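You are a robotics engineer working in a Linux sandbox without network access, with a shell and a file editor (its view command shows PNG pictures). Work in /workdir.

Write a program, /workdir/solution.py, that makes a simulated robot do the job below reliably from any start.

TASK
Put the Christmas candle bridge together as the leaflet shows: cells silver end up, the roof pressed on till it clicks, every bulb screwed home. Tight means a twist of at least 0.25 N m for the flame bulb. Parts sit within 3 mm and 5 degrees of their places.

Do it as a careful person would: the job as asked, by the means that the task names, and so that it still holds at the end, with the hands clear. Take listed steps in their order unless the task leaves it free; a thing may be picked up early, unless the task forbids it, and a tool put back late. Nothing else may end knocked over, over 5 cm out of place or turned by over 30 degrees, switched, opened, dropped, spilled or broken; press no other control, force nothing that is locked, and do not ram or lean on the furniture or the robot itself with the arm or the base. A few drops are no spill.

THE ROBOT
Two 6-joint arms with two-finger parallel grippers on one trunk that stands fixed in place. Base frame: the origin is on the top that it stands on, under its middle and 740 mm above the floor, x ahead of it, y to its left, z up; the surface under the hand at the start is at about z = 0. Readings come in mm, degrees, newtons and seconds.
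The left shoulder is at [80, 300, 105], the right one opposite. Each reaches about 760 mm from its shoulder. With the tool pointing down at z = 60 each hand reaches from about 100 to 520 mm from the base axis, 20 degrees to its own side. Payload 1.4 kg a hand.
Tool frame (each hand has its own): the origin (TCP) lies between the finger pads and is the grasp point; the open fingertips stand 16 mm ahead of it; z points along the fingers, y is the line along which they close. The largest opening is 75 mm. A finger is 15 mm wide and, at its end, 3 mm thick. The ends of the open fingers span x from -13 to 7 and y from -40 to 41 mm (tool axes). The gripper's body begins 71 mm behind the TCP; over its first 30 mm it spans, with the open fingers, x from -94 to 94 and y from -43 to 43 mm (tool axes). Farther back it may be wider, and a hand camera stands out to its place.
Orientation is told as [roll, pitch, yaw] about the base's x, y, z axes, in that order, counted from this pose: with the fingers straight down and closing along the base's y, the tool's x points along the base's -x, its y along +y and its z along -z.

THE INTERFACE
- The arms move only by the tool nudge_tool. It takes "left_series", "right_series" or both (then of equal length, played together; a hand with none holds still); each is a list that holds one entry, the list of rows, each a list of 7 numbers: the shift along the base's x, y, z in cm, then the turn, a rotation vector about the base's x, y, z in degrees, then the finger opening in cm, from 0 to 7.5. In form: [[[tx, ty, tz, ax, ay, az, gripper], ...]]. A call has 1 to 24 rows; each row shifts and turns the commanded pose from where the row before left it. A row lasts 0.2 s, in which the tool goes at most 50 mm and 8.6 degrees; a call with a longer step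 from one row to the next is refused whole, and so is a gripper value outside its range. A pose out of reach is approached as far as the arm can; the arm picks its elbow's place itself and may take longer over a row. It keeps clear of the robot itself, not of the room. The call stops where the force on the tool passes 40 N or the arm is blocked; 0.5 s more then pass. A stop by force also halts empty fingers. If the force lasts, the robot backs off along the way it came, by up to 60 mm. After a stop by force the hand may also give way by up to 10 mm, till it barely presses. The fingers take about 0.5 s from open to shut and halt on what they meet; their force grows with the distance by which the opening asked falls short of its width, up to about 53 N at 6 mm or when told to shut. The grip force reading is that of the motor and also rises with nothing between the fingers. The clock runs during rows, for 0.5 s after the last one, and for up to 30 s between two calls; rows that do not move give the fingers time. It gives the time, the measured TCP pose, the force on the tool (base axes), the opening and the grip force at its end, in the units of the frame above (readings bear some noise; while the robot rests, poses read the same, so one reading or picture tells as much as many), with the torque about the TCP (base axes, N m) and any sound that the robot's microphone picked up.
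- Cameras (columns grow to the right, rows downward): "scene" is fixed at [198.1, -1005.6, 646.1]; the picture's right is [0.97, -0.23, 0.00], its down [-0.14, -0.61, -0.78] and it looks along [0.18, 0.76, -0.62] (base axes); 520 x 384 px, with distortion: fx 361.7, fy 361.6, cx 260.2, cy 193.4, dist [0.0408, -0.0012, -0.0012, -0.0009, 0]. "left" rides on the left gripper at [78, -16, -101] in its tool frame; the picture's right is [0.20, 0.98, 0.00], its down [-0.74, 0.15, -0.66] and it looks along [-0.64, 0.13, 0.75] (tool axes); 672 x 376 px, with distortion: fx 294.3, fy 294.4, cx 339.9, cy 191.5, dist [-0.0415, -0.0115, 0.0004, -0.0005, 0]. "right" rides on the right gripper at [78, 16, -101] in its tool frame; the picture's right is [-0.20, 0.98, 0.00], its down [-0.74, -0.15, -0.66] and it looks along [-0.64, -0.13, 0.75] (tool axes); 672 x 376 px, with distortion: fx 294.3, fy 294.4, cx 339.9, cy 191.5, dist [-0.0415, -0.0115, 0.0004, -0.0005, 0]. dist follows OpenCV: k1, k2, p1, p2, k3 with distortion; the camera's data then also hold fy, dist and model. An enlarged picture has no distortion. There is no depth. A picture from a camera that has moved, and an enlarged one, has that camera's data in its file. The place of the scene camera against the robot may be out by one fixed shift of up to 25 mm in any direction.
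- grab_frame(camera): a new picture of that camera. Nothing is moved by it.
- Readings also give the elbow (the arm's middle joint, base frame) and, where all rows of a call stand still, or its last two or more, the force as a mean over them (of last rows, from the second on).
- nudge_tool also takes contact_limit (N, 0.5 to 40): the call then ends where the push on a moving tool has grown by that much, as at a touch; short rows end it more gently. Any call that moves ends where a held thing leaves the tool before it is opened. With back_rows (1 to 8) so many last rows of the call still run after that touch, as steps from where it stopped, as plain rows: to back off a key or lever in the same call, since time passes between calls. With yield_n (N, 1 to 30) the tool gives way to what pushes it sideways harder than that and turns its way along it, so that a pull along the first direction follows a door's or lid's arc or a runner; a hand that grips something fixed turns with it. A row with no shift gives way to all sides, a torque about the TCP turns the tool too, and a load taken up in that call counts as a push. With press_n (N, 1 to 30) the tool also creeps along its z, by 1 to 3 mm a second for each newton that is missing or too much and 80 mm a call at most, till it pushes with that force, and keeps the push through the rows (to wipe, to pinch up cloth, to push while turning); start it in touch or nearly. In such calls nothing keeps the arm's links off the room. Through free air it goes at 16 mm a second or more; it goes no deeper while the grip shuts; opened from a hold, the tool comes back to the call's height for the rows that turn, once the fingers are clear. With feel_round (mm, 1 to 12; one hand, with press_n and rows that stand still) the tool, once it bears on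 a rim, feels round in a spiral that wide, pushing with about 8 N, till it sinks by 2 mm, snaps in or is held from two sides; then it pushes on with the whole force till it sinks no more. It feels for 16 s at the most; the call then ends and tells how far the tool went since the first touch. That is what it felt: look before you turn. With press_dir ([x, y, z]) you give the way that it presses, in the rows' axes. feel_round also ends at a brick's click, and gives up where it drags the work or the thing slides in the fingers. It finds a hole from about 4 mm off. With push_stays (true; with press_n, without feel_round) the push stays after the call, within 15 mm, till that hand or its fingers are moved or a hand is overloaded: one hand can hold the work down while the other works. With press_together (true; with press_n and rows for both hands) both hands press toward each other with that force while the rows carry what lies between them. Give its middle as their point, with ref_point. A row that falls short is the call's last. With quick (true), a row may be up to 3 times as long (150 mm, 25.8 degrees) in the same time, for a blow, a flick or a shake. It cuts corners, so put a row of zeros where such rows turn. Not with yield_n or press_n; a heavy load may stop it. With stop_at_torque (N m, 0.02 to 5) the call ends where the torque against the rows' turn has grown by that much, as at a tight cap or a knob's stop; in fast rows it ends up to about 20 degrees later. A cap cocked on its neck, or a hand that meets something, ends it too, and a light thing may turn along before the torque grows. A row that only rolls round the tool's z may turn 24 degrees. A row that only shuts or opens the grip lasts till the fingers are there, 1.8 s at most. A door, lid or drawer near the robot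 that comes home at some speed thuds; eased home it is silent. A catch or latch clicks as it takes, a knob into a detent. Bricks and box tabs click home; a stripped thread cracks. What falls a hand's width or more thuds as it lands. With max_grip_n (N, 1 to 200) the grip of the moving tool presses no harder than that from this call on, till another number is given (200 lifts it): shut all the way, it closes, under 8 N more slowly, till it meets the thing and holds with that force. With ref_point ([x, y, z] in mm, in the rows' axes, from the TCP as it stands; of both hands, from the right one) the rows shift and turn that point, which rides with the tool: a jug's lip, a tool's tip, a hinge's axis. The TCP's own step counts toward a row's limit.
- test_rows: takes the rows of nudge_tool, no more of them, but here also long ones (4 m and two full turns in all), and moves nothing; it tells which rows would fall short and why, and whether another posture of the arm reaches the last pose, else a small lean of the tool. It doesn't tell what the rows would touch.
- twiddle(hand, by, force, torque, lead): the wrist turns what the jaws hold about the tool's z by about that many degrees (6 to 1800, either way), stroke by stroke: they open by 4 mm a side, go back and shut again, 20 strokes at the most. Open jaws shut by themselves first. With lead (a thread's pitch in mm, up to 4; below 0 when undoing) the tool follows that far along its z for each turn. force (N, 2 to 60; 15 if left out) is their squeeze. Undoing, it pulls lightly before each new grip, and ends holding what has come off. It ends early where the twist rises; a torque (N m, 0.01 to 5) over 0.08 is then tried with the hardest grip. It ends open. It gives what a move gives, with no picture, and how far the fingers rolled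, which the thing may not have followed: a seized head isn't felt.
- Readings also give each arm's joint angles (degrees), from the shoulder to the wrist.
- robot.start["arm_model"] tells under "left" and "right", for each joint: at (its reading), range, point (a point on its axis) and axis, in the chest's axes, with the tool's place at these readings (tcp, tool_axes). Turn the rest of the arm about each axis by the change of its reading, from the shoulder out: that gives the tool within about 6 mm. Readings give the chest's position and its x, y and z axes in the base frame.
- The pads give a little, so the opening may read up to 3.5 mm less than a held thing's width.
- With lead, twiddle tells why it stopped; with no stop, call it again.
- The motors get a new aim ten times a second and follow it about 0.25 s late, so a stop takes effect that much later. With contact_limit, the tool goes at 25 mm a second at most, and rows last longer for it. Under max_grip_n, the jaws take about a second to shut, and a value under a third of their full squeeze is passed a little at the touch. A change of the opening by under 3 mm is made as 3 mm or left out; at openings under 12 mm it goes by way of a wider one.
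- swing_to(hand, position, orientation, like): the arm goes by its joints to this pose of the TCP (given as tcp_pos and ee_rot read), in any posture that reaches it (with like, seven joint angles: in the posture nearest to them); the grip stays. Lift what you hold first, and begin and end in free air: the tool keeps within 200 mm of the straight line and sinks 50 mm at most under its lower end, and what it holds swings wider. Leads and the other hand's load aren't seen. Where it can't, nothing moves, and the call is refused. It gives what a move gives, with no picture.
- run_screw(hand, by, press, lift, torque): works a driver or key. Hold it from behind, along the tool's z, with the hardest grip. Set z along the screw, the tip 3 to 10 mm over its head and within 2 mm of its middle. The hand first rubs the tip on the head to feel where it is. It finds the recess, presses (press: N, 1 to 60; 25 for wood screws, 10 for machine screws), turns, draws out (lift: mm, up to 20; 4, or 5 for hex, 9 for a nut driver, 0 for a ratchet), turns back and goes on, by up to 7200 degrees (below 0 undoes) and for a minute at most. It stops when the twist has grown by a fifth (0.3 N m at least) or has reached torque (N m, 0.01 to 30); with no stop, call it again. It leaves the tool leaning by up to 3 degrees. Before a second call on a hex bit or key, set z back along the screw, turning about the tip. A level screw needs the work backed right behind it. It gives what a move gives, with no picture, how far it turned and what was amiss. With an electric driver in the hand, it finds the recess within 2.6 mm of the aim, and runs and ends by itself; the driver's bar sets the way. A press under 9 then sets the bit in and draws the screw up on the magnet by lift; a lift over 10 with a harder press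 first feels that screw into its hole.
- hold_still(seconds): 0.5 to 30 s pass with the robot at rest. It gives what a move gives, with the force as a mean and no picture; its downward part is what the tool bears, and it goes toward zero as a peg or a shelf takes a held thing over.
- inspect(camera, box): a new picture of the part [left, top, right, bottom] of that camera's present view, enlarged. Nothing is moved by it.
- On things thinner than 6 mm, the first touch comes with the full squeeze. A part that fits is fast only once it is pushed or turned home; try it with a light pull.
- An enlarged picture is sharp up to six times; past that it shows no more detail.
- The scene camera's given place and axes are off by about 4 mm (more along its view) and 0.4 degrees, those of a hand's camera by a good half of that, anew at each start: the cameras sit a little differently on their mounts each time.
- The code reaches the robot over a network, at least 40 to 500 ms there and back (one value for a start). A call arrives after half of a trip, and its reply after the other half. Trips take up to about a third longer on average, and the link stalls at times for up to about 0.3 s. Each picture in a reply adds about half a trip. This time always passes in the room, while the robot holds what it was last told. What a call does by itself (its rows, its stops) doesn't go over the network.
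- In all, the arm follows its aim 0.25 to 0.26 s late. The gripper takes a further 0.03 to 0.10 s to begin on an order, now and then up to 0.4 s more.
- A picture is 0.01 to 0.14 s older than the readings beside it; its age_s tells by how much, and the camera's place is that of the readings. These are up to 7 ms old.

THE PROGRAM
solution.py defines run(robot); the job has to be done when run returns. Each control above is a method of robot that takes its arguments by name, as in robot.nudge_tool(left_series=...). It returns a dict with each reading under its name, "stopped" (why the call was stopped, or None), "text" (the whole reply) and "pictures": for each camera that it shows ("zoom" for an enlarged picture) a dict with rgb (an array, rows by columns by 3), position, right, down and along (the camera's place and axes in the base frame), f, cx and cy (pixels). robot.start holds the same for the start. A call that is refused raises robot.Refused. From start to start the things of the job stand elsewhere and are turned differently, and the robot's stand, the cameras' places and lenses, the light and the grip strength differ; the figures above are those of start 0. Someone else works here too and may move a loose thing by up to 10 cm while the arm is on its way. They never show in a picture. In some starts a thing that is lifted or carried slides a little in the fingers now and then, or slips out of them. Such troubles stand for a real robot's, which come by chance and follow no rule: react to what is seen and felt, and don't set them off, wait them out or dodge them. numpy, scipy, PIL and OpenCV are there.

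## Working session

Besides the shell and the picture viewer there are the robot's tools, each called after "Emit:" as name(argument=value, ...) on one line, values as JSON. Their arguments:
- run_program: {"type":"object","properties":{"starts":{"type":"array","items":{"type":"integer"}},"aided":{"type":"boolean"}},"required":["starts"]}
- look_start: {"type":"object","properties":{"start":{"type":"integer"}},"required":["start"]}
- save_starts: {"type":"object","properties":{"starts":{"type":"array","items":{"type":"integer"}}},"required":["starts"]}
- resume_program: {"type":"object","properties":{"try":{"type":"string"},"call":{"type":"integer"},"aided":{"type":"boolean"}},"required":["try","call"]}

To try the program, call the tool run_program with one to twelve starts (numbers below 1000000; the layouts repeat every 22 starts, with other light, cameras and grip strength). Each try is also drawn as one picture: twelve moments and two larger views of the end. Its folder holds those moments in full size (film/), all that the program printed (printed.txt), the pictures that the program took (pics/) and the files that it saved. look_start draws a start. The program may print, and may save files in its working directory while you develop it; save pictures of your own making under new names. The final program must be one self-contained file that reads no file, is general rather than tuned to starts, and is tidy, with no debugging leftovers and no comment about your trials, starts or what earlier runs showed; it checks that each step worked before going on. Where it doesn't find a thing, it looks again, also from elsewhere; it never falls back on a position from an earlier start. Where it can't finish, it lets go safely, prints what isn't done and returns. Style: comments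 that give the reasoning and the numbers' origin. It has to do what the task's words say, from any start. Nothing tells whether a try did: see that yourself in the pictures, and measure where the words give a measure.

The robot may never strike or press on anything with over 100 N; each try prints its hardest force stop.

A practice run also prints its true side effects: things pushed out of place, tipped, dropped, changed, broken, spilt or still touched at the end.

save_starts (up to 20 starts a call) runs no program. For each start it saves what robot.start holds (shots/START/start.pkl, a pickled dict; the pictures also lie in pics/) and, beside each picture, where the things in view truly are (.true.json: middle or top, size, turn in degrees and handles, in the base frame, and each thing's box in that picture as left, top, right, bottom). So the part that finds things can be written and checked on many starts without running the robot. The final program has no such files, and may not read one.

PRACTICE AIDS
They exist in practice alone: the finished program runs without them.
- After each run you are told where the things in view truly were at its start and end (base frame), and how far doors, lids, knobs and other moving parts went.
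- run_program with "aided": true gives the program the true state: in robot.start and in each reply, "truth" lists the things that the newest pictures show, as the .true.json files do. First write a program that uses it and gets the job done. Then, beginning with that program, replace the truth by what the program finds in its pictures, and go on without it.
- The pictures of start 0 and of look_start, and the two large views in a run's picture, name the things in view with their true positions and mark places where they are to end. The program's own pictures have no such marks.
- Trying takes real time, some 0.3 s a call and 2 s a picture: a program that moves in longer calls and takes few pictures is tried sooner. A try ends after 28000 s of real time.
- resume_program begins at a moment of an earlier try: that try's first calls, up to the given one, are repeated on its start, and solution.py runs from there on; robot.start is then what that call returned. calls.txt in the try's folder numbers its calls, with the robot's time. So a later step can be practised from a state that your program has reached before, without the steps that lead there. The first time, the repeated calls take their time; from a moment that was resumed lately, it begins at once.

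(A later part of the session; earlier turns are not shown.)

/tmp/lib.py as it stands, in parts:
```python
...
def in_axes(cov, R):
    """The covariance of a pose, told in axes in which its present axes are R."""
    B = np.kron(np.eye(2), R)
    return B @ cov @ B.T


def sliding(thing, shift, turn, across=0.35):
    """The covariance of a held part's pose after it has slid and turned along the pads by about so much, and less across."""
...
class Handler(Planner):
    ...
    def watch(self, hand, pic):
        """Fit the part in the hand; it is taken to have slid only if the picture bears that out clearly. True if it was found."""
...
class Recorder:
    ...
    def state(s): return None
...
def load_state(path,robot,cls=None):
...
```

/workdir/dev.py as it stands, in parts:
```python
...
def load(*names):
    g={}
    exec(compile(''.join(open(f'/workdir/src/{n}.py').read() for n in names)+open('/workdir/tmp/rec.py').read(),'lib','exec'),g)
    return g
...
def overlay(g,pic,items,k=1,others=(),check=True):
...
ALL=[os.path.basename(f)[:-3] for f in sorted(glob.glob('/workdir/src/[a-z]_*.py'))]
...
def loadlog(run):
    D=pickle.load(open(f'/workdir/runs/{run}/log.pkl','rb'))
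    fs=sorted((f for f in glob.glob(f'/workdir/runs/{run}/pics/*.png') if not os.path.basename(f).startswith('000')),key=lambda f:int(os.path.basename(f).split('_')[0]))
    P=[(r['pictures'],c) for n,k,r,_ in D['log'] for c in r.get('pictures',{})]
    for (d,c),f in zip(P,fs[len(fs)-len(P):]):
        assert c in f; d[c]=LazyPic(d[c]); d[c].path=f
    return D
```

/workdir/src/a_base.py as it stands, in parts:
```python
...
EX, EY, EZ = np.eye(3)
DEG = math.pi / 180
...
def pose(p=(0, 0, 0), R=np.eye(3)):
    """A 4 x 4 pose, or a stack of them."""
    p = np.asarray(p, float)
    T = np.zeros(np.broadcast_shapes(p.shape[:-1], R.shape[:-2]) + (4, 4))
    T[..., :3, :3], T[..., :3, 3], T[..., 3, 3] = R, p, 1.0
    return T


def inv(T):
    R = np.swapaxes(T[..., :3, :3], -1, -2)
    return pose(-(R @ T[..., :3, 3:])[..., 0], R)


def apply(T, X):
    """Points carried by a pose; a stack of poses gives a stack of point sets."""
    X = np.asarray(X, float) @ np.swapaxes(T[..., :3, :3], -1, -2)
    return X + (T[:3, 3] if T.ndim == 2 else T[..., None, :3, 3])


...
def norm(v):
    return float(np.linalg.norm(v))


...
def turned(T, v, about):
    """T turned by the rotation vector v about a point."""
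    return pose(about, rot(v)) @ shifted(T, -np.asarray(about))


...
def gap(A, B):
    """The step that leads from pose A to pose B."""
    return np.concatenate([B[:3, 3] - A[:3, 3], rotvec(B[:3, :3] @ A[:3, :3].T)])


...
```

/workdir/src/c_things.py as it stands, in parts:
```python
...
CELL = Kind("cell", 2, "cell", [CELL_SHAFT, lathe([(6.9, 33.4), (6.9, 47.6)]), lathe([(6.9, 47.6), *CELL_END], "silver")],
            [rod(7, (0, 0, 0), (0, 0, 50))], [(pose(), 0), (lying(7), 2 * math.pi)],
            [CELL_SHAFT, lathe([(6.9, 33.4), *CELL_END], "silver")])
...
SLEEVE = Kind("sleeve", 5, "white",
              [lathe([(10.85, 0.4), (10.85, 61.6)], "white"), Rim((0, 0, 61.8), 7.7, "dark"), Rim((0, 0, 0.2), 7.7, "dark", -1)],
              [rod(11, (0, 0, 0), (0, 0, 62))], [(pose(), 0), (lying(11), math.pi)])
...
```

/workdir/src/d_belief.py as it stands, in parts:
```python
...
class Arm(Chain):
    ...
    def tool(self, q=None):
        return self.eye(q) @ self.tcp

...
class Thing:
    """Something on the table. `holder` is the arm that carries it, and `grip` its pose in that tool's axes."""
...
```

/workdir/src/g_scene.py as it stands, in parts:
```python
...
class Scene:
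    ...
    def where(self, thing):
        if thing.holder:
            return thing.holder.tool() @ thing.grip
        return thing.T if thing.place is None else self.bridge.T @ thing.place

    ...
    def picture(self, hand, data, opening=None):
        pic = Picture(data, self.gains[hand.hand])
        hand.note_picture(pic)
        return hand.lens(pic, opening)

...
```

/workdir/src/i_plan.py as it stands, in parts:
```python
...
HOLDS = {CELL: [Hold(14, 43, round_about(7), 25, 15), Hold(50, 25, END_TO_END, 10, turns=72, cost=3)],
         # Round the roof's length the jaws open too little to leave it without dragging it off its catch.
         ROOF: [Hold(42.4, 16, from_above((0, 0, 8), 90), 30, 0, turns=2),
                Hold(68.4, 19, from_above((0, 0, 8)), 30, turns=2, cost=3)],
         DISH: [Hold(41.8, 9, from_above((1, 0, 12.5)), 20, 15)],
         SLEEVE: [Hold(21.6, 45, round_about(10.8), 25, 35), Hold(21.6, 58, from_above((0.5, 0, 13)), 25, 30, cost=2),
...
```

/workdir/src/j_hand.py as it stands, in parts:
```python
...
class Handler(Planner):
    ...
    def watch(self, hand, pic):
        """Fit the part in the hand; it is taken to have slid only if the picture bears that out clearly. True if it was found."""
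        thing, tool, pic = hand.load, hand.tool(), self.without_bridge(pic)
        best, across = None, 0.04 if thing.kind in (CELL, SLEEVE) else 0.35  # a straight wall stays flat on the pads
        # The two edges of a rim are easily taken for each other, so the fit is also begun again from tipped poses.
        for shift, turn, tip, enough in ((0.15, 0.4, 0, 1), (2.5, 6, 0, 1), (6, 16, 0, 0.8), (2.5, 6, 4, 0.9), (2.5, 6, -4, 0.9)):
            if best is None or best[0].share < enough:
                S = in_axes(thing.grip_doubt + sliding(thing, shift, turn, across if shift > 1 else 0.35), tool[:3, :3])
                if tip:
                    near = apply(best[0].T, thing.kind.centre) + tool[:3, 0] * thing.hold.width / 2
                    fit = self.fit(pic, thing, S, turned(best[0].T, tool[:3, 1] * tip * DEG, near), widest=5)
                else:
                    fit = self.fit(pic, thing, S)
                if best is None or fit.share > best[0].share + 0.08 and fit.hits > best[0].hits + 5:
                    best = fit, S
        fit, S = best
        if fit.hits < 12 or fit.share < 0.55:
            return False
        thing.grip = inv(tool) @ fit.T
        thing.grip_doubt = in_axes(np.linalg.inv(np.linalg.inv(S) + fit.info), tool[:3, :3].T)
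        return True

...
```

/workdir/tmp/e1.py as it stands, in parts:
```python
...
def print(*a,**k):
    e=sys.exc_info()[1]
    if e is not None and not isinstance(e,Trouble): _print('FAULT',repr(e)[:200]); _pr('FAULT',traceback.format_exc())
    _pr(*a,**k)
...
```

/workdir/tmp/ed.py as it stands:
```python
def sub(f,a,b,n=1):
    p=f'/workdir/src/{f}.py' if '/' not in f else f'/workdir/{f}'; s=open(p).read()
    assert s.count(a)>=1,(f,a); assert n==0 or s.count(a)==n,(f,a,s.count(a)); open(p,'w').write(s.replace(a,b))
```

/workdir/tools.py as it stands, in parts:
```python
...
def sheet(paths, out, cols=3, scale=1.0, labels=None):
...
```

View /workdir/tmp/a1.png

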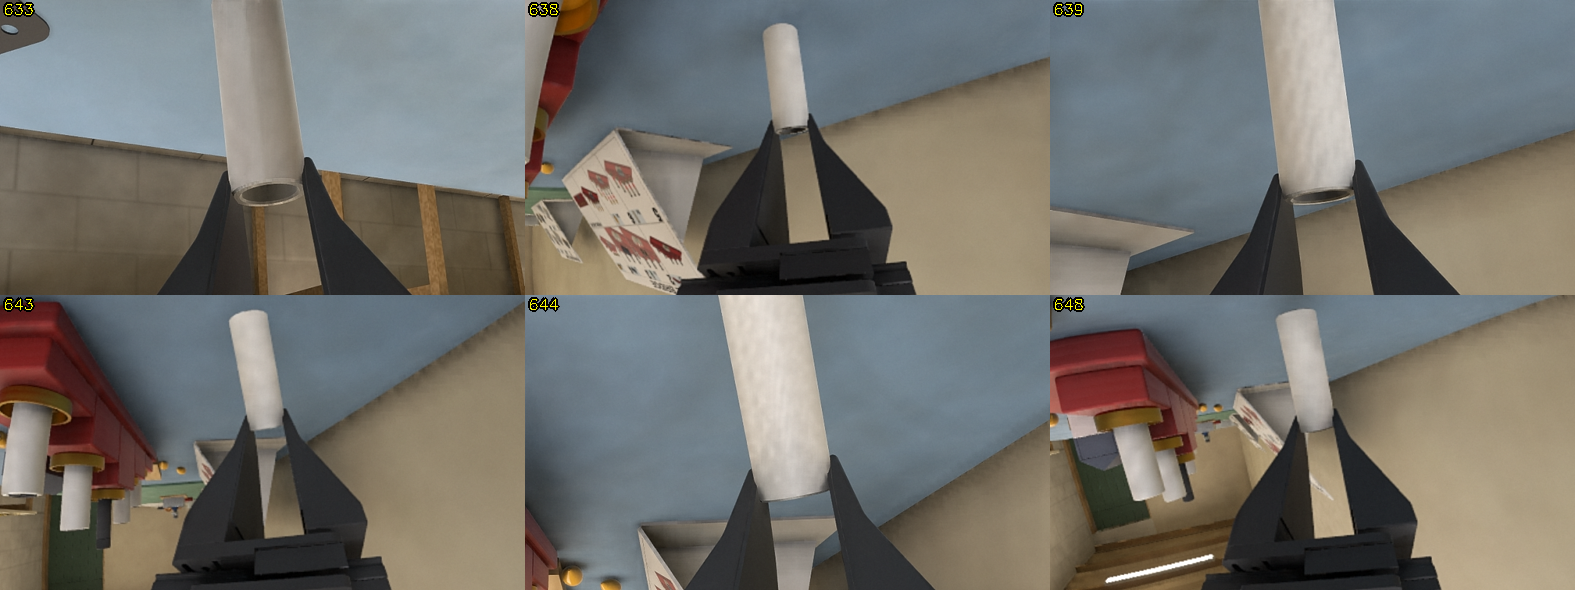

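View /workdir/tmp/a2.png

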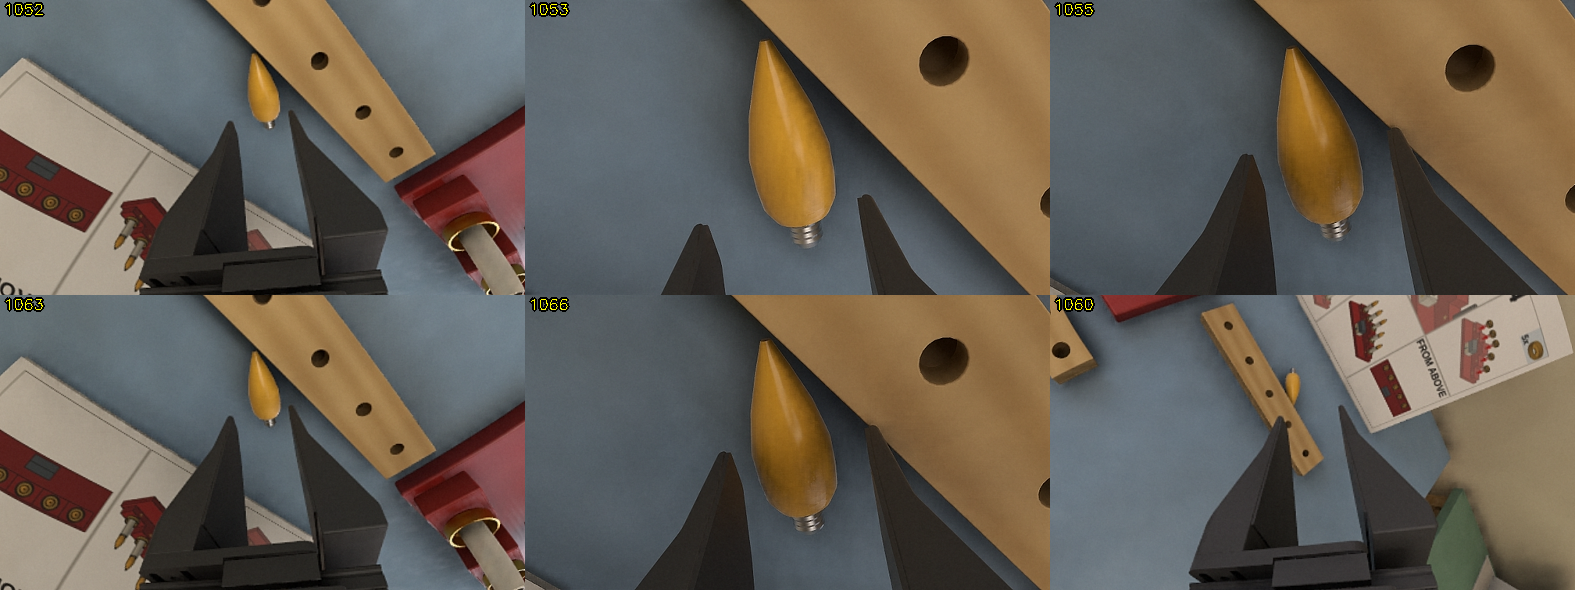

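```bash
cd /workdir && cat tmp/rec.py | head -80; sed -n 1,60p tmp/dbg.py; cat tmp/raw.py; ls tmp/*.py | tr '\n' ' '
```

```text
# ---- development only: records every call with its reply
import pickle, time, traceback
class Recorder:
    def __init__(s, robot): s.robot=robot; s.start=robot.start; s.Refused=robot.Refused; s.log=[]; s.truth={}; s.take(robot.start)
    def take(s,r):
        for t in r.get('truth',[]): s.truth[t['name'],tuple(t['centre'])]=t
    def __getattr__(s,name):
        def f(**k):
            r=getattr(s.robot,name)(**k); s.take(r); s.log.append((name,k,{**{a:b for a,b in r.items() if a!='truth'},'pictures':{c:{a:b for a,b in p.items() if a!='rgb'} for c,p in r.get('pictures',{}).items()}},s.state() if r.get('pictures') else None)); return r
        return f
    def state(s): return None
    def save(s,**k): pickle.dump(dict(**k,first=s.__dict__.get('first',0),start=s.start,log=s.log,truth=s.truth),open('log.pkl','wb'))
class _P(pickle.Pickler):
    def persistent_id(s,o):
        if isinstance(o,Kind): return ('kind',o.name)
        if isinstance(o,Recorder) or type(o).__name__=='Dummy': return ('robot',)
        if isinstance(o,type) and globals().get(o.__name__) is o: return ('class',o.__name__)
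        if 'Hold' in globals() and isinstance(o,Hold): return ('hold',)+[(k.name,i) for k in HOLDS for i,h in enumerate(HOLDS[k]) if h is o][0]
        if 'Goal' in globals() and isinstance(o,Goal): return ('goal',o.name)
def dump_state(c,path):
    album,c.album=c.album,[]; shots=c.__dict__.pop('shots',None); per,c.perches=c.perches,{h:p[:1500].astype(np.float32) for h,p in c.perches.items()}
    with open(path,'wb') as f: _P(f).dump(c)
    c.album=album; c.perches=per
    if shots: c.shots=shots
def load_state(path,robot,cls=None):
    kinds={k.name:k for k in PARTS+HOLDERS+(BRIDGE,LEAFLET)}
    class U(pickle.Unpickler):
        def persistent_load(s,p):
            return {'kind':lambda:kinds[p[1]],'robot':lambda:robot,'class':lambda:globals()[p[1]],'hold':lambda:HOLDS[kinds[p[1]]][p[2]],'goal':lambda:[g for g in GOALS if g.name==p[1]][0]}[p[0]]()
    c=U(open(path,'rb')).load()
    if cls: c.__class__=cls
    c.__dict__.setdefault('mishaps',[])
    for h in c.hands: h.__dict__.setdefault('barred',False)
    c.perches={h:p.astype(float) for h,p in c.perches.items()}
    return c

# ---- development only
def _draw(c,pic,things,k=1.0):
    im=cv2.resize(cv2.cvtColor(pic.rgb.clip(0,255).astype(np.uint8),cv2.COLOR_RGB2BGR),None,fx=k,fy=k)
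    for t in things:
        X,uv,n,o=edge_points(pic,t.kind.pieces,c.where(t),c.others(pic,t),8)
        for p in uv: cv2.circle(im,tuple(np.round(((p+.5)*k-.5)*8).astype(int).tolist()),10,(0,255,0) if t is not c.bridge else (255,255,0),-1,cv2.LINE_AA,shift=3)
    return im
def snapshot(c,pic,things,name):
    cv2.imwrite(f'd{len(c.robot.log)+c.robot.first:04d}_{name}.jpg',_draw(c,pic,things))
def f2(v,n=2): return np.round(np.asarray(v,float),n).tolist()
def say(c,*a): print(f'[{len(c.robot.log)+c.robot.first}]',*a)
def status(h): return f"F{f2(h.reading('ft_force'),1)} M{f2(h.reading('ft_torque'))} gap {h.reading('finger_gap')} gf {h.reading('finger_force')} stop {h.reply['stopped']} "+' '.join(f'{k}={v}' for k,v in h.reply.items() if 'sound' in k or 'heard' in k)
def checkpoint(c):
    n=len(c.robot.log)+c.robot.first; dump_state(c,f'state{n}.pkl'); print('checkpoint',n)
def begin(robot,cls,resume=None):
    R=Recorder(robot); R.first=0
    if resume is None or robot.start['t']==0: c=cls(R)
    else:
        R.first=resume[1]; c=load_state(f'/workdir/runs/{resume[0]}/state{resume[1]}.pkl',R,cls)
    R.state=lambda:{h.hand:h.q for h in c.hands}
    return c
# raw.py RUN n1 n2 ... : the raw pictures of those calls as one sheet
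from dev import *
run=sys.argv[1]; D=loadlog(run); f=D.get('first',0); ims=[]
for n in map(int,sys.argv[2:]):
    r=D['log'][n-1-f][2]; p=list(r['pictures'].values())[0]; ims.append(cv2.resize(np.ascontiguousarray(p['rgb'][...,::-1]),(525,295),interpolation=cv2.INTER_CUBIC))
sheet(ims,'tmp/a.png',3,1,labels=sys.argv[2:])
tmp/as1.py tmp/as2.py tmp/as3.py tmp/blk.py tmp/body.py tmp/body10.py tmp/body11.py tmp/body2.py tmp/body3.py tmp/body4.py tmp/body5.py tmp/body6.py tmp/body7.py tmp/body8.py tmp/body9.py tmp/bulbs.py tmp/cal1.py tmp/cal2.py tmp/cal3.py tmp/cal4.py tmp/cal5.py tmp/cal6.py tmp/calls.py tmp/close.py tmp/cmp.py tmp/collect.py tmp/d1.py tmp/d2.py tmp/d3.py tmp/d4.py tmp/dbg.py tmp/dry.py tmp/dry2.py tmp/dry3.py tmp/e1.py tmp/e2.py tmp/e3.py tmp/e4.py tmp/e50.py tmp/e51.py tmp/ed.py tmp/ekf1.py tmp/ekf2.py tmp/endv.py tmp/far.py tmp/far1.py tmp/far2.py tmp/far3.py tmp/fb.py tmp/feet.py tmp/fing.py tmp/fing2.py tmp/fit0.py tmp/fric.py tmp/fric_a.py tmp/fric_b.py tmp/glob1.py tmp/glob2.py tmp/heard.py tmp/heel.py tmp/hold.py tmp/hold2.py tmp/hooks.py tmp/j1.py tmp/j2.py tmp/j3.py tmp/j4.py tmp/j5.py tmp/l20.py tmp/leaf.py tmp/leans.py tmp/m1.py tmp/m2.py tmp/m3.py tmp/m4.py tmp/m5.py tmp/m6.py tmp/main.py tmp/main_roof.py tmp/mainr.py tmp/mkstates.py tmp/mv.py tmp/nf.py tmp/oor.py tmp/oth.py tmp/parts.py tmp/plan1.py tmp/plan2.py tmp/r35.py tmp/r36.py tmp/r37.py tmp/r38.py tmp/r39.py tmp/r71.py tmp/r71b.py tmp/r74.py tmp/raw.py tmp/rec.py tmp/room.py tmp/rp.py tmp/rs.py tmp/seeat.py tmp/shade.py tmp/shade2.py tmp/shares.py tmp/strip.py tmp/surv.py tmp/survey.py tmp/t1.py tmp/t2.py tmp/t20.py tmp/t20b.py tmp/t3.py tmp/t4.py tmp/t5.py tmp/t68.py tmp/t68b.py tmp/t68c.py tmp/t84.py tmp/th1.py tmp/th2.py tmp/tight.py tmp/top.py tmp/top2.py tmp/tx.py tmp/txt.py tmp/unused.py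 tmp/v1.py tmp/w1.py tmp/w1b.py tmp/w2.py tmp/w3.py tmp/w4.py tmp/w5.py tmp/w6.py tmp/w7.py tmp/w8.py tmp/w9.py tmp/zchk.py 
```

```bash
cd /workdir && cat > tmp/takens.py <<'EOF'
import re,glob,collections
rows=[]
for f in sorted(glob.glob('runs/03[1-9]*/dev.txt')+glob.glob('runs/04*/dev.txt')):
    kind=None
    for l in open(f):
        m=re.match(r'\[(\d+)\] take (\w+) (\w+) .* lean (-?\d+) w ([\d.]+)',l)
        if m: kind=m.group(2); lean=m.group(4); w=m.group(5)
        m=re.match(r'\[(\d+)\]   taken (\[.*?\]) (\d+)/(\d+)',l)
        if m: rows.append((kind,int(m.group(3))/max(1,int(m.group(4))),f.split('/')[1],m.group(1),m.group(2),lean,w,m.group(4)))
import numpy as np
for k in ('cell','roof','dish','sleeve','bulb'):
    s=np.array([r[1] for r in rows if r[0]==k]); print(k,len(s),np.percentile(s,[1,5,10,25,50]).round(2))
for r in sorted([r for r in rows if r[0] in('cell','sleeve') and r[1]<0.78],key=lambda r:r[1]): print(r)
EOF
python3 tmp/takens.py; grep -c SLID runs/03[1-9]*/dev.txt runs/04*/dev.txt | tr '\n' ' '
```

```text
cell 64 [0.7  0.74 0.76 0.89 0.97]
roof 36 [0.59 0.61 0.66 0.79 0.83]
dish 163 [0.6  0.76 0.9  0.94 0.97]
sleeve 171 [0.58 0.79 0.89 0.96 0.98]
bulb 251 [0.72 0.82 0.86 0.9  0.93]
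('sleeve', 0.5684931506849316, '035_start75', '463', '[-4.5, -0.4, 2.8, 0.6, -8.7, -0.1]', '35', '21.6', '146')
('sleeve', 0.5771812080536913, '031_start55', '375', '[-1.1, -0.9, -1.4, 0.6, -0.5, -0.7]', '35', '21.6', '149')
('sleeve', 0.5882352941176471, '033_start69', '576', '[-1.6, 1.2, 0.5, -1.0, -2.6, 1.0]', '35', '21.6', '153')
('sleeve', 0.6068965517241379, '031_start45', '662', '[-1.5, -0.2, -0.7, 0.1, -0.9, 0.2]', '35', '21.6', '145')
('sleeve', 0.6102941176470589, '031_start61', '670', '[-8.2, -0.0, 1.1, 0.2, -8.9, -0.3]', '35', '21.6', '136')
('sleeve', 0.6688741721854304, '035_start80', '1088', '[0.1, -0.2, -2.5, 0.1, 1.0, -0.1]', '35', '21.6', '151')
('sleeve', 0.6711409395973155, '039_start64', '590', '[-1.2, 0.1, -1.0, -0.1, -0.7, 0.3]', '35', '21.6', '149')
('sleeve', 0.6779661016949152, '042_start108', '633', '[1.4, 0.3, -0.4, -0.6, 1.1, -0.2]', '35', '21.6', '118')
('cell', 0.6875, '042_start108', '139', '[-1.0, 0.3, -1.8, -0.3, -0.7, -0.1]', '5', '14', '96')
('cell', 0.7065217391304348, '041_start92', '80', '[-4.1, 0.2, -0.8, -0.4, -3.6, -0.3]', '5', '14', '92')
('cell', 0.723404255319149, '031_start61', '81', '[-2.9, -0.1, -0.9, 0.3, -2.8, 0.2]', '5', '14', '94')
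('cell', 0.7373737373737373, '039_start64', '82', '[-0.4, -0.2, -1.1, 0.3, -0.7, 0.2]', '5', '14', '99')
('cell', 0.7415730337078652, '035_start81', '90', '[-4.3, -0.4, -1.6, 0.5, -4.3, 0.3]', '5', '14', '89')
('cell', 0.7454545454545455, '036_start82', '118', '[-2.2, -0.1, -0.4, 0.2, -1.8, -0.3]', '15', '14', '110')
('cell', 0.7454545454545455, '036_start85', '110', '[-0.4, -0.5, -0.4, 0.5, -0.8, -0.4]', '10', '14', '110')
runs/031_start44/dev.txt:6 runs/031_start45/dev.txt:10 runs/031_start50/dev.txt:5 runs/031_start55/dev.txt:4 runs/031_start56/dev.txt:4 runs/031_start61/dev.txt:3 runs/032_start0/dev.txt:0 runs/033_start68/dev.txt:1 runs/033_start69/dev.txt:7 runs/033_start73/dev.txt:3 runs/033_start83/dev.txt:12 runs/033_start84/dev.txt:4 runs/034_start70/dev.txt:8 runs/034_start71/dev.txt:6 runs/034_start74/dev.txt:19 runs/034_start90/dev.txt:0 runs/035_start75/dev.txt:5 runs/035_start76/dev.txt:4 runs/035_start80/dev.txt:6 runs/035_start81/dev.txt:2 runs/035_start96/dev.txt:4 runs/036_start57/dev.txt:2 runs/036_start82/dev.txt:7 runs/036_start85/dev.txt:8 runs/036_start87/dev.txt:10 runs/037_start57/dev.txt:0 runs/039_start64/dev.txt:5 runs/040_start64/dev.txt:1 runs/041_start91/dev.txt:0 runs/041_start92/dev.txt:0 runs/042_start102/dev.txt:3 runs/042_start107/dev.txt:7 runs/042_start108/dev.txt:4 runs/042_start123/dev.txt:1 
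```

```bash
cd /workdir && cat > tmp/sh.py <<'EOF'
from dev import *
import glob
items=[('035_start75',463),('031_start55',375),('033_start69',576),('031_start45',662),('031_start61',670),('035_start80',1088),('039_start64',590),('042_start108',633),('042_start108',139)]
ims=[cv2.resize(cv2.imread(f'runs/{r}/d{n:04d}_held.jpg'),(525,295)) for r,n in items]
sheet(ims,'tmp/a.png',3,1,labels=[f'{r} {n}' for r,n in items])
EOF
./py tmp/sh.py; cat tmp/w9.py | head -50; cat dev.py | head -60
```

```text
__name__='x'
exec(open('/workdir/tmp/w5.py').read())
ims=[]
for kind in (DISH,SLEEVE,BULB):
  for e in episodes(kind):
    c,h,t=setup(kind,e['w'][0]); goal=[x for x in GOALS if x.name==e['goal']][0]; out=[]; al=[]; g0=t.grip; tl=[]
    for k,w in enumerate(e['w']):
        p=w['p']; h.T=w['tool']; c.o=[(kinds[n].pieces,shifted(T,-1.1*EZ*(n=='bridge'))) for n,T in w['others']]
        ok=c.watch(h,p); M=inv(shifted(w['bridge'],-1.1*EZ)@goal.place)@h.T@t.grip
        ray=unit(t.grip[:3,3]-apply(inv(h.T),p.T[:3,3])); al.append(f"{(t.grip-g0)[:3,3]@ray:.1f}"+('' if ok else '?')); tl.append(f"{gap(g0,t.grip)[4]/DEG:.0f}")
        z=M[2,3]-goal.depth
        if w['F'][2]>3.5 and (z>-4 or M[2,3]<4) and w['F'][2]<13: out.append(f"{z if z>-4 else M[2,3]:.1f}"+('r' if z>-4 else 's'))
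        if k==2 and kind is DISH:
            T=h.T@t.grip; im=overlay(g,p,[(kind.close,T)],1.5,c.o); u,v=(1.5*p.project(apply(T,DISH.centre))).astype(int); ims.append(cv2.getRectSubPix(im,(440,400),(float(u),float(v))))
    print(e['run'][4:],e['goal'],' '.join(out),'|',' '.join(al[:10]),'| tilt',' '.join(tl[:10]))
cv2.imwrite('/tmp/sheet.png',np.vstack([np.hstack(ims[:4]),np.hstack(ims[4:8])]))
import sys,pickle,json,glob,os,time,re
import numpy as np, cv2
np.set_printoptions(suppress=True,linewidth=200,precision=2)
from tools import sheet
def load(*names):
    g={}
    exec(compile(''.join(open(f'/workdir/src/{n}.py').read() for n in names)+open('/workdir/tmp/rec.py').read(),'lib','exec'),g)
    return g
def loadpic(path):
    d=json.load(open(path[:-4]+'.json')); d['rgb']=cv2.cvtColor(cv2.imread(path),cv2.COLOR_BGR2RGB); return d
def overlay(g,pic,items,k=1,others=(),check=True):
    im=cv2.resize(cv2.cvtColor(pic.rgb.clip(0,255).astype(np.uint8),cv2.COLOR_RGB2BGR),None,fx=k,fy=k,interpolation=cv2.INTER_CUBIC)
    for pieces,T in items:
        X,uv,n,o=g['edge_points'](pic,pieces,T,others,4)
        if not len(X): continue
        d,good=g['find_edges'](pic,uv,n,np.array([str(s.colour) for s in pieces])[o],3)
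        for p,a,b in zip(uv,d,good):
            cv2.circle(im,tuple(np.round(((p+.5)*k-.5)*8).astype(int).tolist()),8,(0,255,0) if b and abs(a)<1.3 else (255,0,255),-1,shift=3)
    return im
ALL=[os.path.basename(f)[:-3] for f in sorted(glob.glob('/workdir/src/[a-z]_*.py'))]
def draw(g,c,pic,k=1.0):
    im=cv2.resize(cv2.cvtColor(pic.rgb.clip(0,255).astype(np.uint8),cv2.COLOR_RGB2BGR),None,fx=k,fy=k,interpolation=cv2.INTER_CUBIC)
    for t in c.things+[c.leaflet]*bool(c.leaflet):
        T=c.where(t); p=None
        for s in t.kind.pieces:
            C=pic.outline(s.corners,T)
            if C is not None:
                p=((pic.pixels(C).clip(-4e3,4e3)+.5)*k-.5); cv2.polylines(im,[np.round(p*8).astype(np.int32)],True,(0,255,0) if t.sightings>2 else (255,0,255),1,cv2.LINE_AA,3)
        if p is not None and t.kind.name not in('bridge','leaflet'): cv2.putText(im,t.kind.name[:6]+str(t.sightings),tuple((p.max(0)).astype(int).tolist()),0,.4,(0,255,255),1,cv2.LINE_AA)
    return im

class LazyPic(dict):
    def __missing__(s,k):
        if k!='rgb': raise KeyError(k)
        return cv2.cvtColor(cv2.imread(s.path),cv2.COLOR_BGR2RGB)
def loadlog(run):
    D=pickle.load(open(f'/workdir/runs/{run}/log.pkl','rb'))
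    fs=sorted((f for f in glob.glob(f'/workdir/runs/{run}/pics/*.png') if not os.path.basename(f).startswith('000')),key=lambda f:int(os.path.basename(f).split('_')[0]))
    P=[(r['pictures'],c) for n,k,r,_ in D['log'] for c in r.get('pictures',{})]
    for (d,c),f in zip(P,fs[len(fs)-len(P):]):
        assert c in f; d[c]=LazyPic(d[c]); d[c].path=f
    return D
```

View /workdir/tmp/a.png

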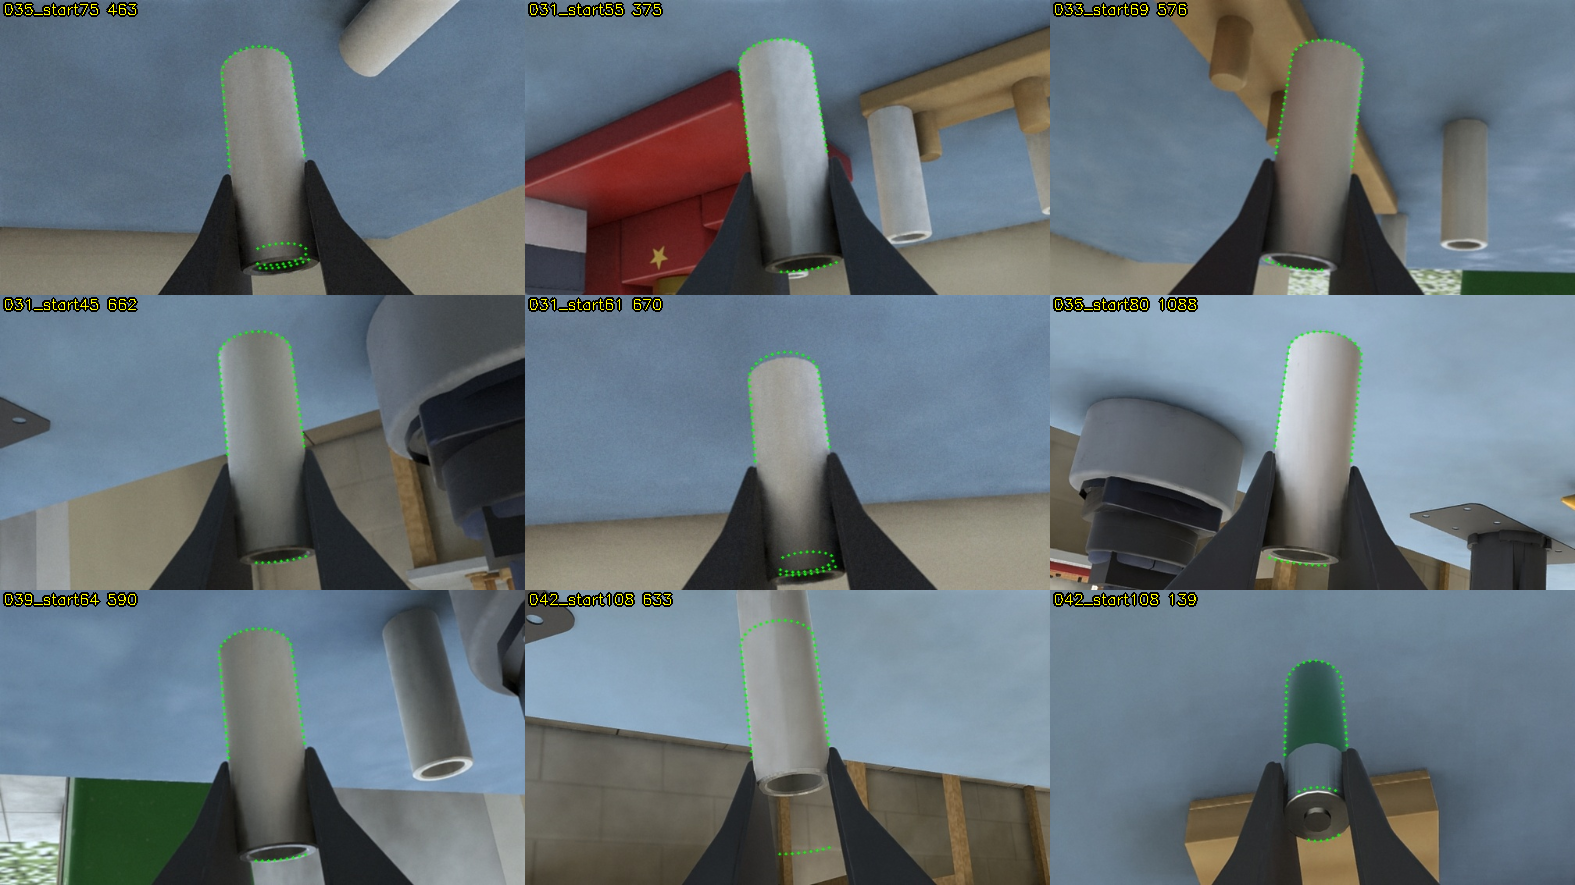

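```bash
cd /workdir && cat > tmp/slids.py <<'EOF'
import re,glob,json,numpy as np
for f in sorted(glob.glob('runs/03[1-9]*/dev.txt')+glob.glob('runs/04*/dev.txt')):
    kind=None; L=open(f).read().split('\n'); last=''
    for i,l in enumerate(L):
        m=re.match(r'\[(\d+)\] take (\w+) (\w+) .* lean (-?\d+) w ([\d.]+)',l)
        if m: kind=m.group(2); lean=m.group(4); w=m.group(5)
        m=re.match(r'\[(\d+)\]   SLID (\[.*?\])',l)
        if m:
            v=np.array(json.loads(m.group(2))); nxt=L[i+1].split()[1]
            if np.linalg.norm(v[:3])>5 : print(f.split('/')[1],m.group(1),kind,lean,w,v.tolist(),'prev',L[i-1].split()[1] if len(L[i-1].split())>1 else '', 'next',nxt)
EOF
python3 tmp/slids.py; grep -h -E "TROUBLE.*(does not sit in the f|has shifted|left the f)" runs/03[1-9]*/dev.txt runs/04*/dev.txt | cut -d' ' -f3- | sort | uniq -c
```

```text
031_start50 1268 bulb 70 15 [-0.5, 5.0, 3.9, -2.7, -8.1, 7.5] prev take next taken
031_start61 127 cell 15 14 [-7.5, -0.9, -3.2, 2.1, -15.2, -0.4] prev swing next sight
031_start61 670 sleeve 35 21.6 [-8.5, -0.0, 1.5, 0.2, -8.4, -0.1] prev take next taken
033_start69 379 dish 30 41.8 [3.1, -0.5, -4.2, 0.2, 3.1, -0.4] prev sight next sight
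033_start69 393 dish 30 41.8 [-3.3, 0.2, 4.3, -0.2, 1.1, 0.2] prev swing next sight
033_start83 66 cell 5 14 [1.4, 0.2, 7.2, -0.1, 0.8, 0.0] prev take next taken
034_start71 605 bulb 70 20.6 [-0.6, -0.6, 6.5, 0.3, -6.8, -0.7] prev thread next sight
034_start74 493 sleeve 35 21.6 [10.1, 3.6, -10.1, -3.7, 12.5, 2.6] prev swing next sight
034_start74 499 sleeve 35 21.6 [3.8, 2.7, -4.4, -3.8, 8.4, 2.2] prev sight next sight
034_start74 516 sleeve 35 21.6 [3.3, 3.0, -4.3, -1.9, 1.8, 2.2] prev press next sight
034_start74 1178 bulb 55 20.6 [-6.7, 0.1, 1.2, 0.8, -16.8, -0.4] prev swing next sight
035_start75 463 sleeve 35 21.6 [-5.8, -0.4, 4.0, 0.5, -8.0, -0.3] prev take next taken
036_start82 592 sleeve 55 21.6 [-5.1, -0.1, 0.9, 0.1, -3.0, -0.1] prev peer next taken
036_start85 1010 bulb 55 20.6 [-4.0, 0.6, 3.4, -0.8, -11.3, 1.1] prev sight next sight
036_start85 1012 bulb 55 20.6 [6.1, -1.3, -6.7, 1.7, 21.6, -2.3] prev sight next sight
042_start108 644 sleeve 35 21.6 [10.1, -0.4, -12.3, 0.3, 22.0, -0.5] prev astray next astray
      4 the bulb does not sit in the fingers as it should ['attempt', 'fetch', 'take']
      2 the dish does not sit in the fingers as it should ['attempt', 'fetch', 'take']
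      1 the sleeve does not sit in the fingers as it should ['attempt', 'fetch', 'take']
      1 the sleeve has left the fingers ['attempt', 'fetch', 'take', 'check_load']
      1 the sleeve has shifted in the fingers ['thread', 'approach', 'sight']
```

```bash
cd /workdir && cat > tmp/e52.py <<'EOF'
from ed import sub
sub('j_hand','''        best, across = None, 0.04 if thing.kind in (CELL, SLEEVE) else 0.35  # a straight wall stays flat on the pads
        # The two edges of a rim are easily taken for each other, so the fit is also begun again from tipped poses.
        for shift, turn, tip, enough in ((0.15, 0.4, 0, 1), (2.5, 6, 0, 1), (6, 16, 0, 0.8), (2.5, 6, 4, 0.9), (2.5, 6, -4, 0.9)):
            if best is None or best[0].share < enough:
                S = in_axes(thing.grip_doubt + sliding(thing, shift, turn, across if shift > 1 else 0.35), tool[:3, :3])
                if tip:
                    near = apply(best[0].T, thing.kind.centre) + tool[:3, 0] * thing.hold.width / 2
                    fit = self.fit(pic, thing, S, turned(best[0].T, tool[:3, 1] * tip * DEG, near), widest=5)
                else:
                    fit = self.fit(pic, thing, S)
''','''        straight, best = thing.kind in (CELL, SLEEVE), None
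        across = 0.04 if straight else 0.35  # a straight wall stays flat on the pads
        # A straight part's sides fit however far it has slid along itself, so the fit is also begun from farther out; and from
        # tipped poses, since the two edges of a rim are easily taken for each other.
        for shift, turn, out, tip, enough in ((0.15, 0.4, 0, 0, 1), (2.5, 6, 0, 0, 1), (6, 16, 0, 0, 0.8),
                                              *[(8, 12, out, 0, 0.8) for out in (8, 16) if straight],
                                              (2.5, 6, 0, 4, 0.9), (2.5, 6, 0, -4, 0.9)):
            if best is None or best[0].share < enough:
                S = in_axes(thing.grip_doubt + sliding(thing, shift, turn, across if shift > 1 else 0.35), tool[:3, :3])
                if tip:
                    near = apply(best[0].T, thing.kind.centre) + tool[:3, 0] * thing.hold.width / 2
                    fit = self.fit(pic, thing, S, turned(best[0].T, tool[:3, 1] * tip * DEG, near), widest=5)
                else:
                    fit = self.fit(pic, thing, S, self.where(thing) @ pose(-out * EZ) if out else None)
''')
EOF
./py tmp/e52.py
cat > tmp/w10.py <<'EOF'
from dev import *
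g=load(*ALL); globals().update({k:v for k,v in g.items() if not k.startswith('__')})
class Dummy: pass
items=[('035_start75',463,35),('031_start55',375,35),('033_start69',576,35),('031_start45',662,35),('031_start61',670,35),('035_start80',1088,35),('039_start64',590,35),('042_start108',633,35),('042_start108',639,35),('042_start108',644,35),('042_start108',139,5),('041_start92',80,5)]
ims=[]
for run,n,lean in items:
    D=loadlog(run); st=max(int(re.findall(r'state(\d+)',f)[0]) for f in glob.glob(f'runs/{run}/state*.pkl') if int(re.findall(r'state(\d+)',f)[0])<n)
    c=load_state(f'runs/{run}/state{st}.pkl',Dummy())
    name,k,r,qs=D['log'][n-1]; h=[x for x in c.hands if x.hand==k['camera']][0]
    h.reply=[e[2] for e in D['log'][:n] if f'{h.hand}_finger_gap' in e[2]][-1]
    kind=SLEEVE if lean==35 else CELL; hold=HOLDS[kind][0]; t=Thing(kind,pose()); t.holder=h; t.hold=hold; h.load=t
    t.grip=inv(hold.grips[(lean+140)//5]); t.grip_doubt=sliding(t,1,3); c.things=[c.bridge,t]
    pic=c.picture(h,r['pictures']['zoom']); g0=t.grip; log=[]
    f=c.fit
    def fit(*a,**k): x=f(*a,**k); log.append(f'{x.hits}/{x.total}'); return x
    c.fit=fit; ok=c.watch(h,pic); print(run,n,ok,gap(g0,t.grip)*[1,1,1,57,57,57],log)
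    ims.append(cv2.resize(overlay(g,pic,[(kind.close,c.where(t))]),(525,295)))
sheet(ims,'tmp/a.png',3,1,labels=[f'{r} {n}' for r,n,_ in items])
EOF
./py tmp/w10.py
```

```text
Traceback (most recent call last):
  File "/workdir/tmp/w10.py", line 13, in <module>
    pic=c.picture(h,r['pictures']['zoom']); g0=t.grip; log=[]
  File "lib", line 1239, in picture
  File "lib", line 309, in __init__
KeyError: 'rgb'
```

```bash
cd /workdir && for d in runs/03[1-9]* runs/04*; do echo -n "$d:$(ls $d/pics 2>/dev/null | wc -l) "; done; sed -i "s/^for run,n,lean in items:/items=[i for i in items if len(glob.glob(f'runs\/{i[0]}\/pics\/*.png'))>20]\nfor run,n,lean in items:/" tmp/w10.py; ./py tmp/w10.py
```

```text
runs/031_start44:0 runs/031_start45:0 runs/031_start50:0 runs/031_start55:0 runs/031_start56:0 runs/031_start61:0 runs/032_start0:0 runs/033_start68:0 runs/033_start69:0 runs/033_start73:0 runs/033_start83:0 runs/033_start84:0 runs/034_start70:0 runs/034_start71:0 runs/034_start74:0 runs/034_start90:0 runs/035_start75:0 runs/035_start76:0 runs/035_start80:0 runs/035_start81:0 runs/035_start96:0 runs/036_start57:0 runs/036_start82:0 runs/036_start85:0 runs/036_start87:0 runs/037_start57:0 runs/038_start110:822 runs/038_start133:782 runs/038_start156:944 runs/039_start64:1176 runs/040_start64:100 runs/041_start91:224 runs/041_start92:164 runs/042_start102:904 runs/042_start107:890 runs/042_start108:972 runs/042_start123:978 039_start64 590 True [-1.12  0.15 -0.98 -0.23 -0.46  0.16] ['112/114', '107/151']Traceback (most recent call last):
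  File "/workdir/tmp/w10.py", line 9, in <module>
    c=load_state(f'runs/{run}/state{st}.pkl',Dummy())
  File "lib", line 2584, in load_state
AttributeError: Can't get attribute 'Refused' on <module '__main__' from '/workdir/tmp/w10.py'>
```

View /workdir/tmp/a.png

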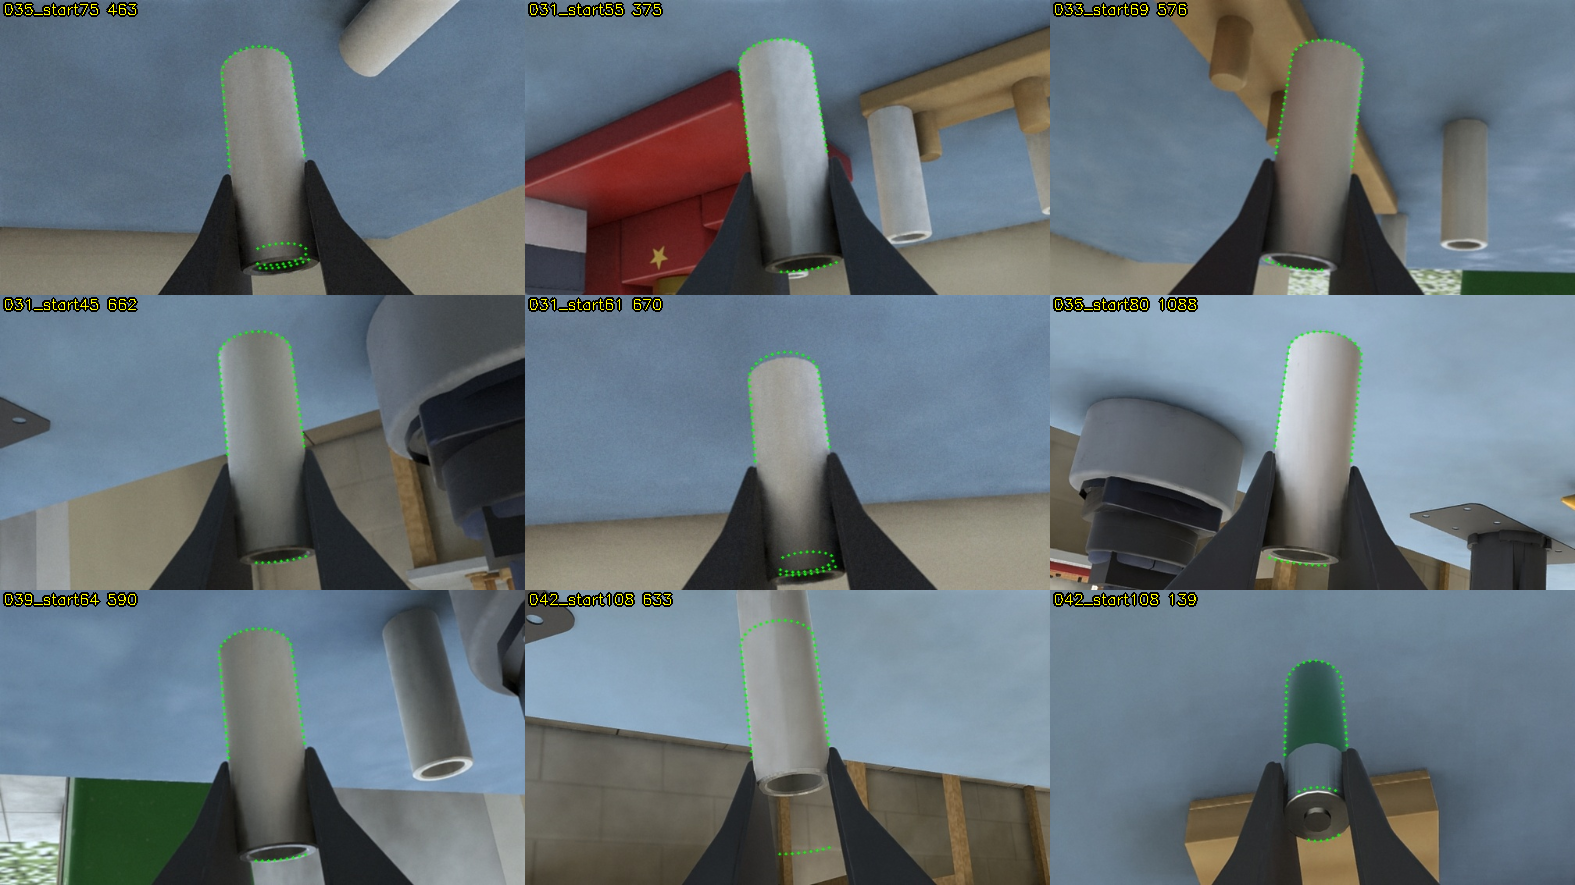

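```bash
cd /workdir && cat > tmp/w10.py <<'EOF'
from dev import *
g=load(*ALL); globals().update({k:v for k,v in g.items() if not k.startswith('__')})
class Dummy: pass
class Refused(Exception): pass
items=[]
for f in sorted(glob.glob('runs/039*/dev.txt')+glob.glob('runs/042*/dev.txt')):
    for l in open(f):
        m=re.match(r'\[(\d+)\] take (\w+) (\w+) .* lean (-?\d+) w ([\d.]+)',l)
        if m: kind=m.group(2); lean=int(m.group(4)); w=float(m.group(5))
        m=re.match(r'\[(\d+)\]   taken ',l)
        if m and kind in('cell','sleeve') and w<25: items.append((f.split('/')[1],int(m.group(1)),lean,kind))
items+=[('042_start108',639,35,'sleeve')]
ims=[]; logs={}; res=[]
for run,n,lean,kind in items:
    if run not in logs: logs={run:loadlog(run)}
    D=logs[run]; st=max(int(re.findall(r'state(\d+)',f)[0]) for f in glob.glob(f'runs/{run}/state*.pkl') if int(re.findall(r'state(\d+)',f)[0])<n)
    c=load_state(f'runs/{run}/state{st}.pkl',Dummy())
    name,k,r,qs=D['log'][n-1]; h=[x for x in c.hands if x.hand==k['camera']][0]
    h.reply=[e[2] for e in D['log'][:n] if f'{h.hand}_finger_gap' in e[2]][-1]
    kind=SLEEVE if kind=='sleeve' else CELL; hold=HOLDS[kind][0]; t=Thing(kind,pose()); t.holder=h; t.hold=hold; h.load=t
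    c.things=[c.bridge,t]; pic=c.picture(h,r['pictures']['zoom']); out=[]
    for d in (0,7,12,17):
        g0=inv(hold.grips[(lean+140)//5]); t.grip=g0@pose(d*EZ); t.grip_doubt=sliding(t,1,3)
        ok=c.watch(h,pic); M=inv(g0)@t.grip; out.append((ok,round(M[2,3],1),round(gap(g0,t.grip)[4]*57.3)))
        if d==0 and abs(M[2,3])>4: ims.append(cv2.resize(overlay(g,pic,[(kind.close,c.where(t))]),(525,295)))
    res.append([o[0] and abs(o[1]-out[0][1])<3 for o in out])
    if not all(res[-1]) or abs(out[0][1])>4: print(run,n,kind.name,lean,out)
print(len(res),np.mean(res,0))
sheet(ims[:9],'tmp/a.png',3,1)
EOF
./py tmp/w10.py
```

```text
039_start64 82 cell 5 [(True, np.float64(0.4), -1), (True, np.float64(1.5), -1), (True, np.float64(0.9), -1), (True, np.float64(15.8), 1)]
039_start64 109 cell 0 [(True, np.float64(0.9), -4), (True, np.float64(4.0), -5), (True, np.float64(2.2), -4), (True, np.float64(2.3), -4)]
039_start64 657 sleeve 35 [(True, np.float64(0.9), -1), (True, np.float64(5.3), 3), (True, np.float64(1.1), 0), (True, np.float64(0.9), 0)]
042_start102 87 cell 10 [(True, np.float64(0.5), 0), (True, np.float64(7.3), 7), (True, np.float64(14.4), 6), (True, np.float64(16.6), 3)]
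042_start107 101 cell 10 [(True, np.float64(-0.9), -1), (True, np.float64(-0.3), -1), (True, np.float64(13.1), 2), (True, np.float64(14.0), 4)]
042_start107 404 sleeve 35 [(False, np.float64(0.0), 0), (True, np.float64(5.2), 0), (True, np.float64(1.5), -1), (True, np.float64(1.6), -1)]
042_start107 489 sleeve -55 [(True, np.float64(-0.1), -2), (True, np.float64(3.3), -2), (True, np.float64(-0.0), -2), (True, np.float64(0.1), -2)]
042_start108 139 cell 5 [(True, np.float64(1.2), 0), (True, np.float64(3.7), -1), (True, np.float64(1.9), -1), (True, np.float64(16.5), 2)]
042_start108 403 sleeve 35 [(True, np.float64(1.6), 0), (True, np.float64(6.5), 1), (True, np.float64(1.6), -1), (True, np.float64(1.7), -1)]
042_start108 471 sleeve 35 [(True, np.float64(-1.4), -8), (True, np.float64(1.9), 1), (True, np.float64(1.7), 1), (True, np.float64(1.7), 1)]
042_start108 633 sleeve 35 [(True, np.float64(-11.0), 1), (True, np.float64(8.3), 0), (True, np.float64(9.6), 2), (True, np.float64(14.4), 1)]
042_start123 91 cell 5 [(True, np.float64(0.5), -1), (True, np.float64(1.4), -2), (True, np.float64(13.6), 5), (True, np.float64(15.7), 3)]
042_start108 639 sleeve 35 [(True, np.float64(-17.6), 9), (True, np.float64(-11.7), 9), (True, np.float64(11.0), 6), (True, np.float64(16.2), 5)]
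44 [0.98 0.8  0.86 0.82]
```

```bash
cd /workdir && cat > tmp/fz.py <<'EOF'
from dev import *
V=[]
for d in sorted(glob.glob('runs/03[4-9]*/log.pkl')+glob.glob('runs/04*/log.pkl')):
    D=pickle.load(open(d,'rb')); L=D['log']
    for (n,k,r,_),(n2,k2,_,_) in zip(L,L[1:]):
        if n=='nudge_tool' and n2=='grab_frame' and len(k)==1:
            h=list(k)[0][:-7]; V.append((r[h+'_ft_force'][2],d.split('/')[1],r['t']))
F=np.array([v[0] for v in V]); print(len(F),np.percentile(F,[0,0.1,1,50,99,99.9,100])); print(sorted(V)[-8:])
EOF
./py tmp/fz.py
```

```text
2047 [-4.6 -4.2 -3.3  0.   2.5  2.8  3.3]
[(2.7, '034_start90', 115.4), (2.7, '039_start64', 59.1), (2.7, '039_start64', 1417.7), (2.7, '039_start64', 2185.3), (2.8, '035_start76', 74.0), (2.8, '042_start107', 2013.4), (3.1, '042_start102', 9.4), (3.3, '036_start57', 1613.0)]
```

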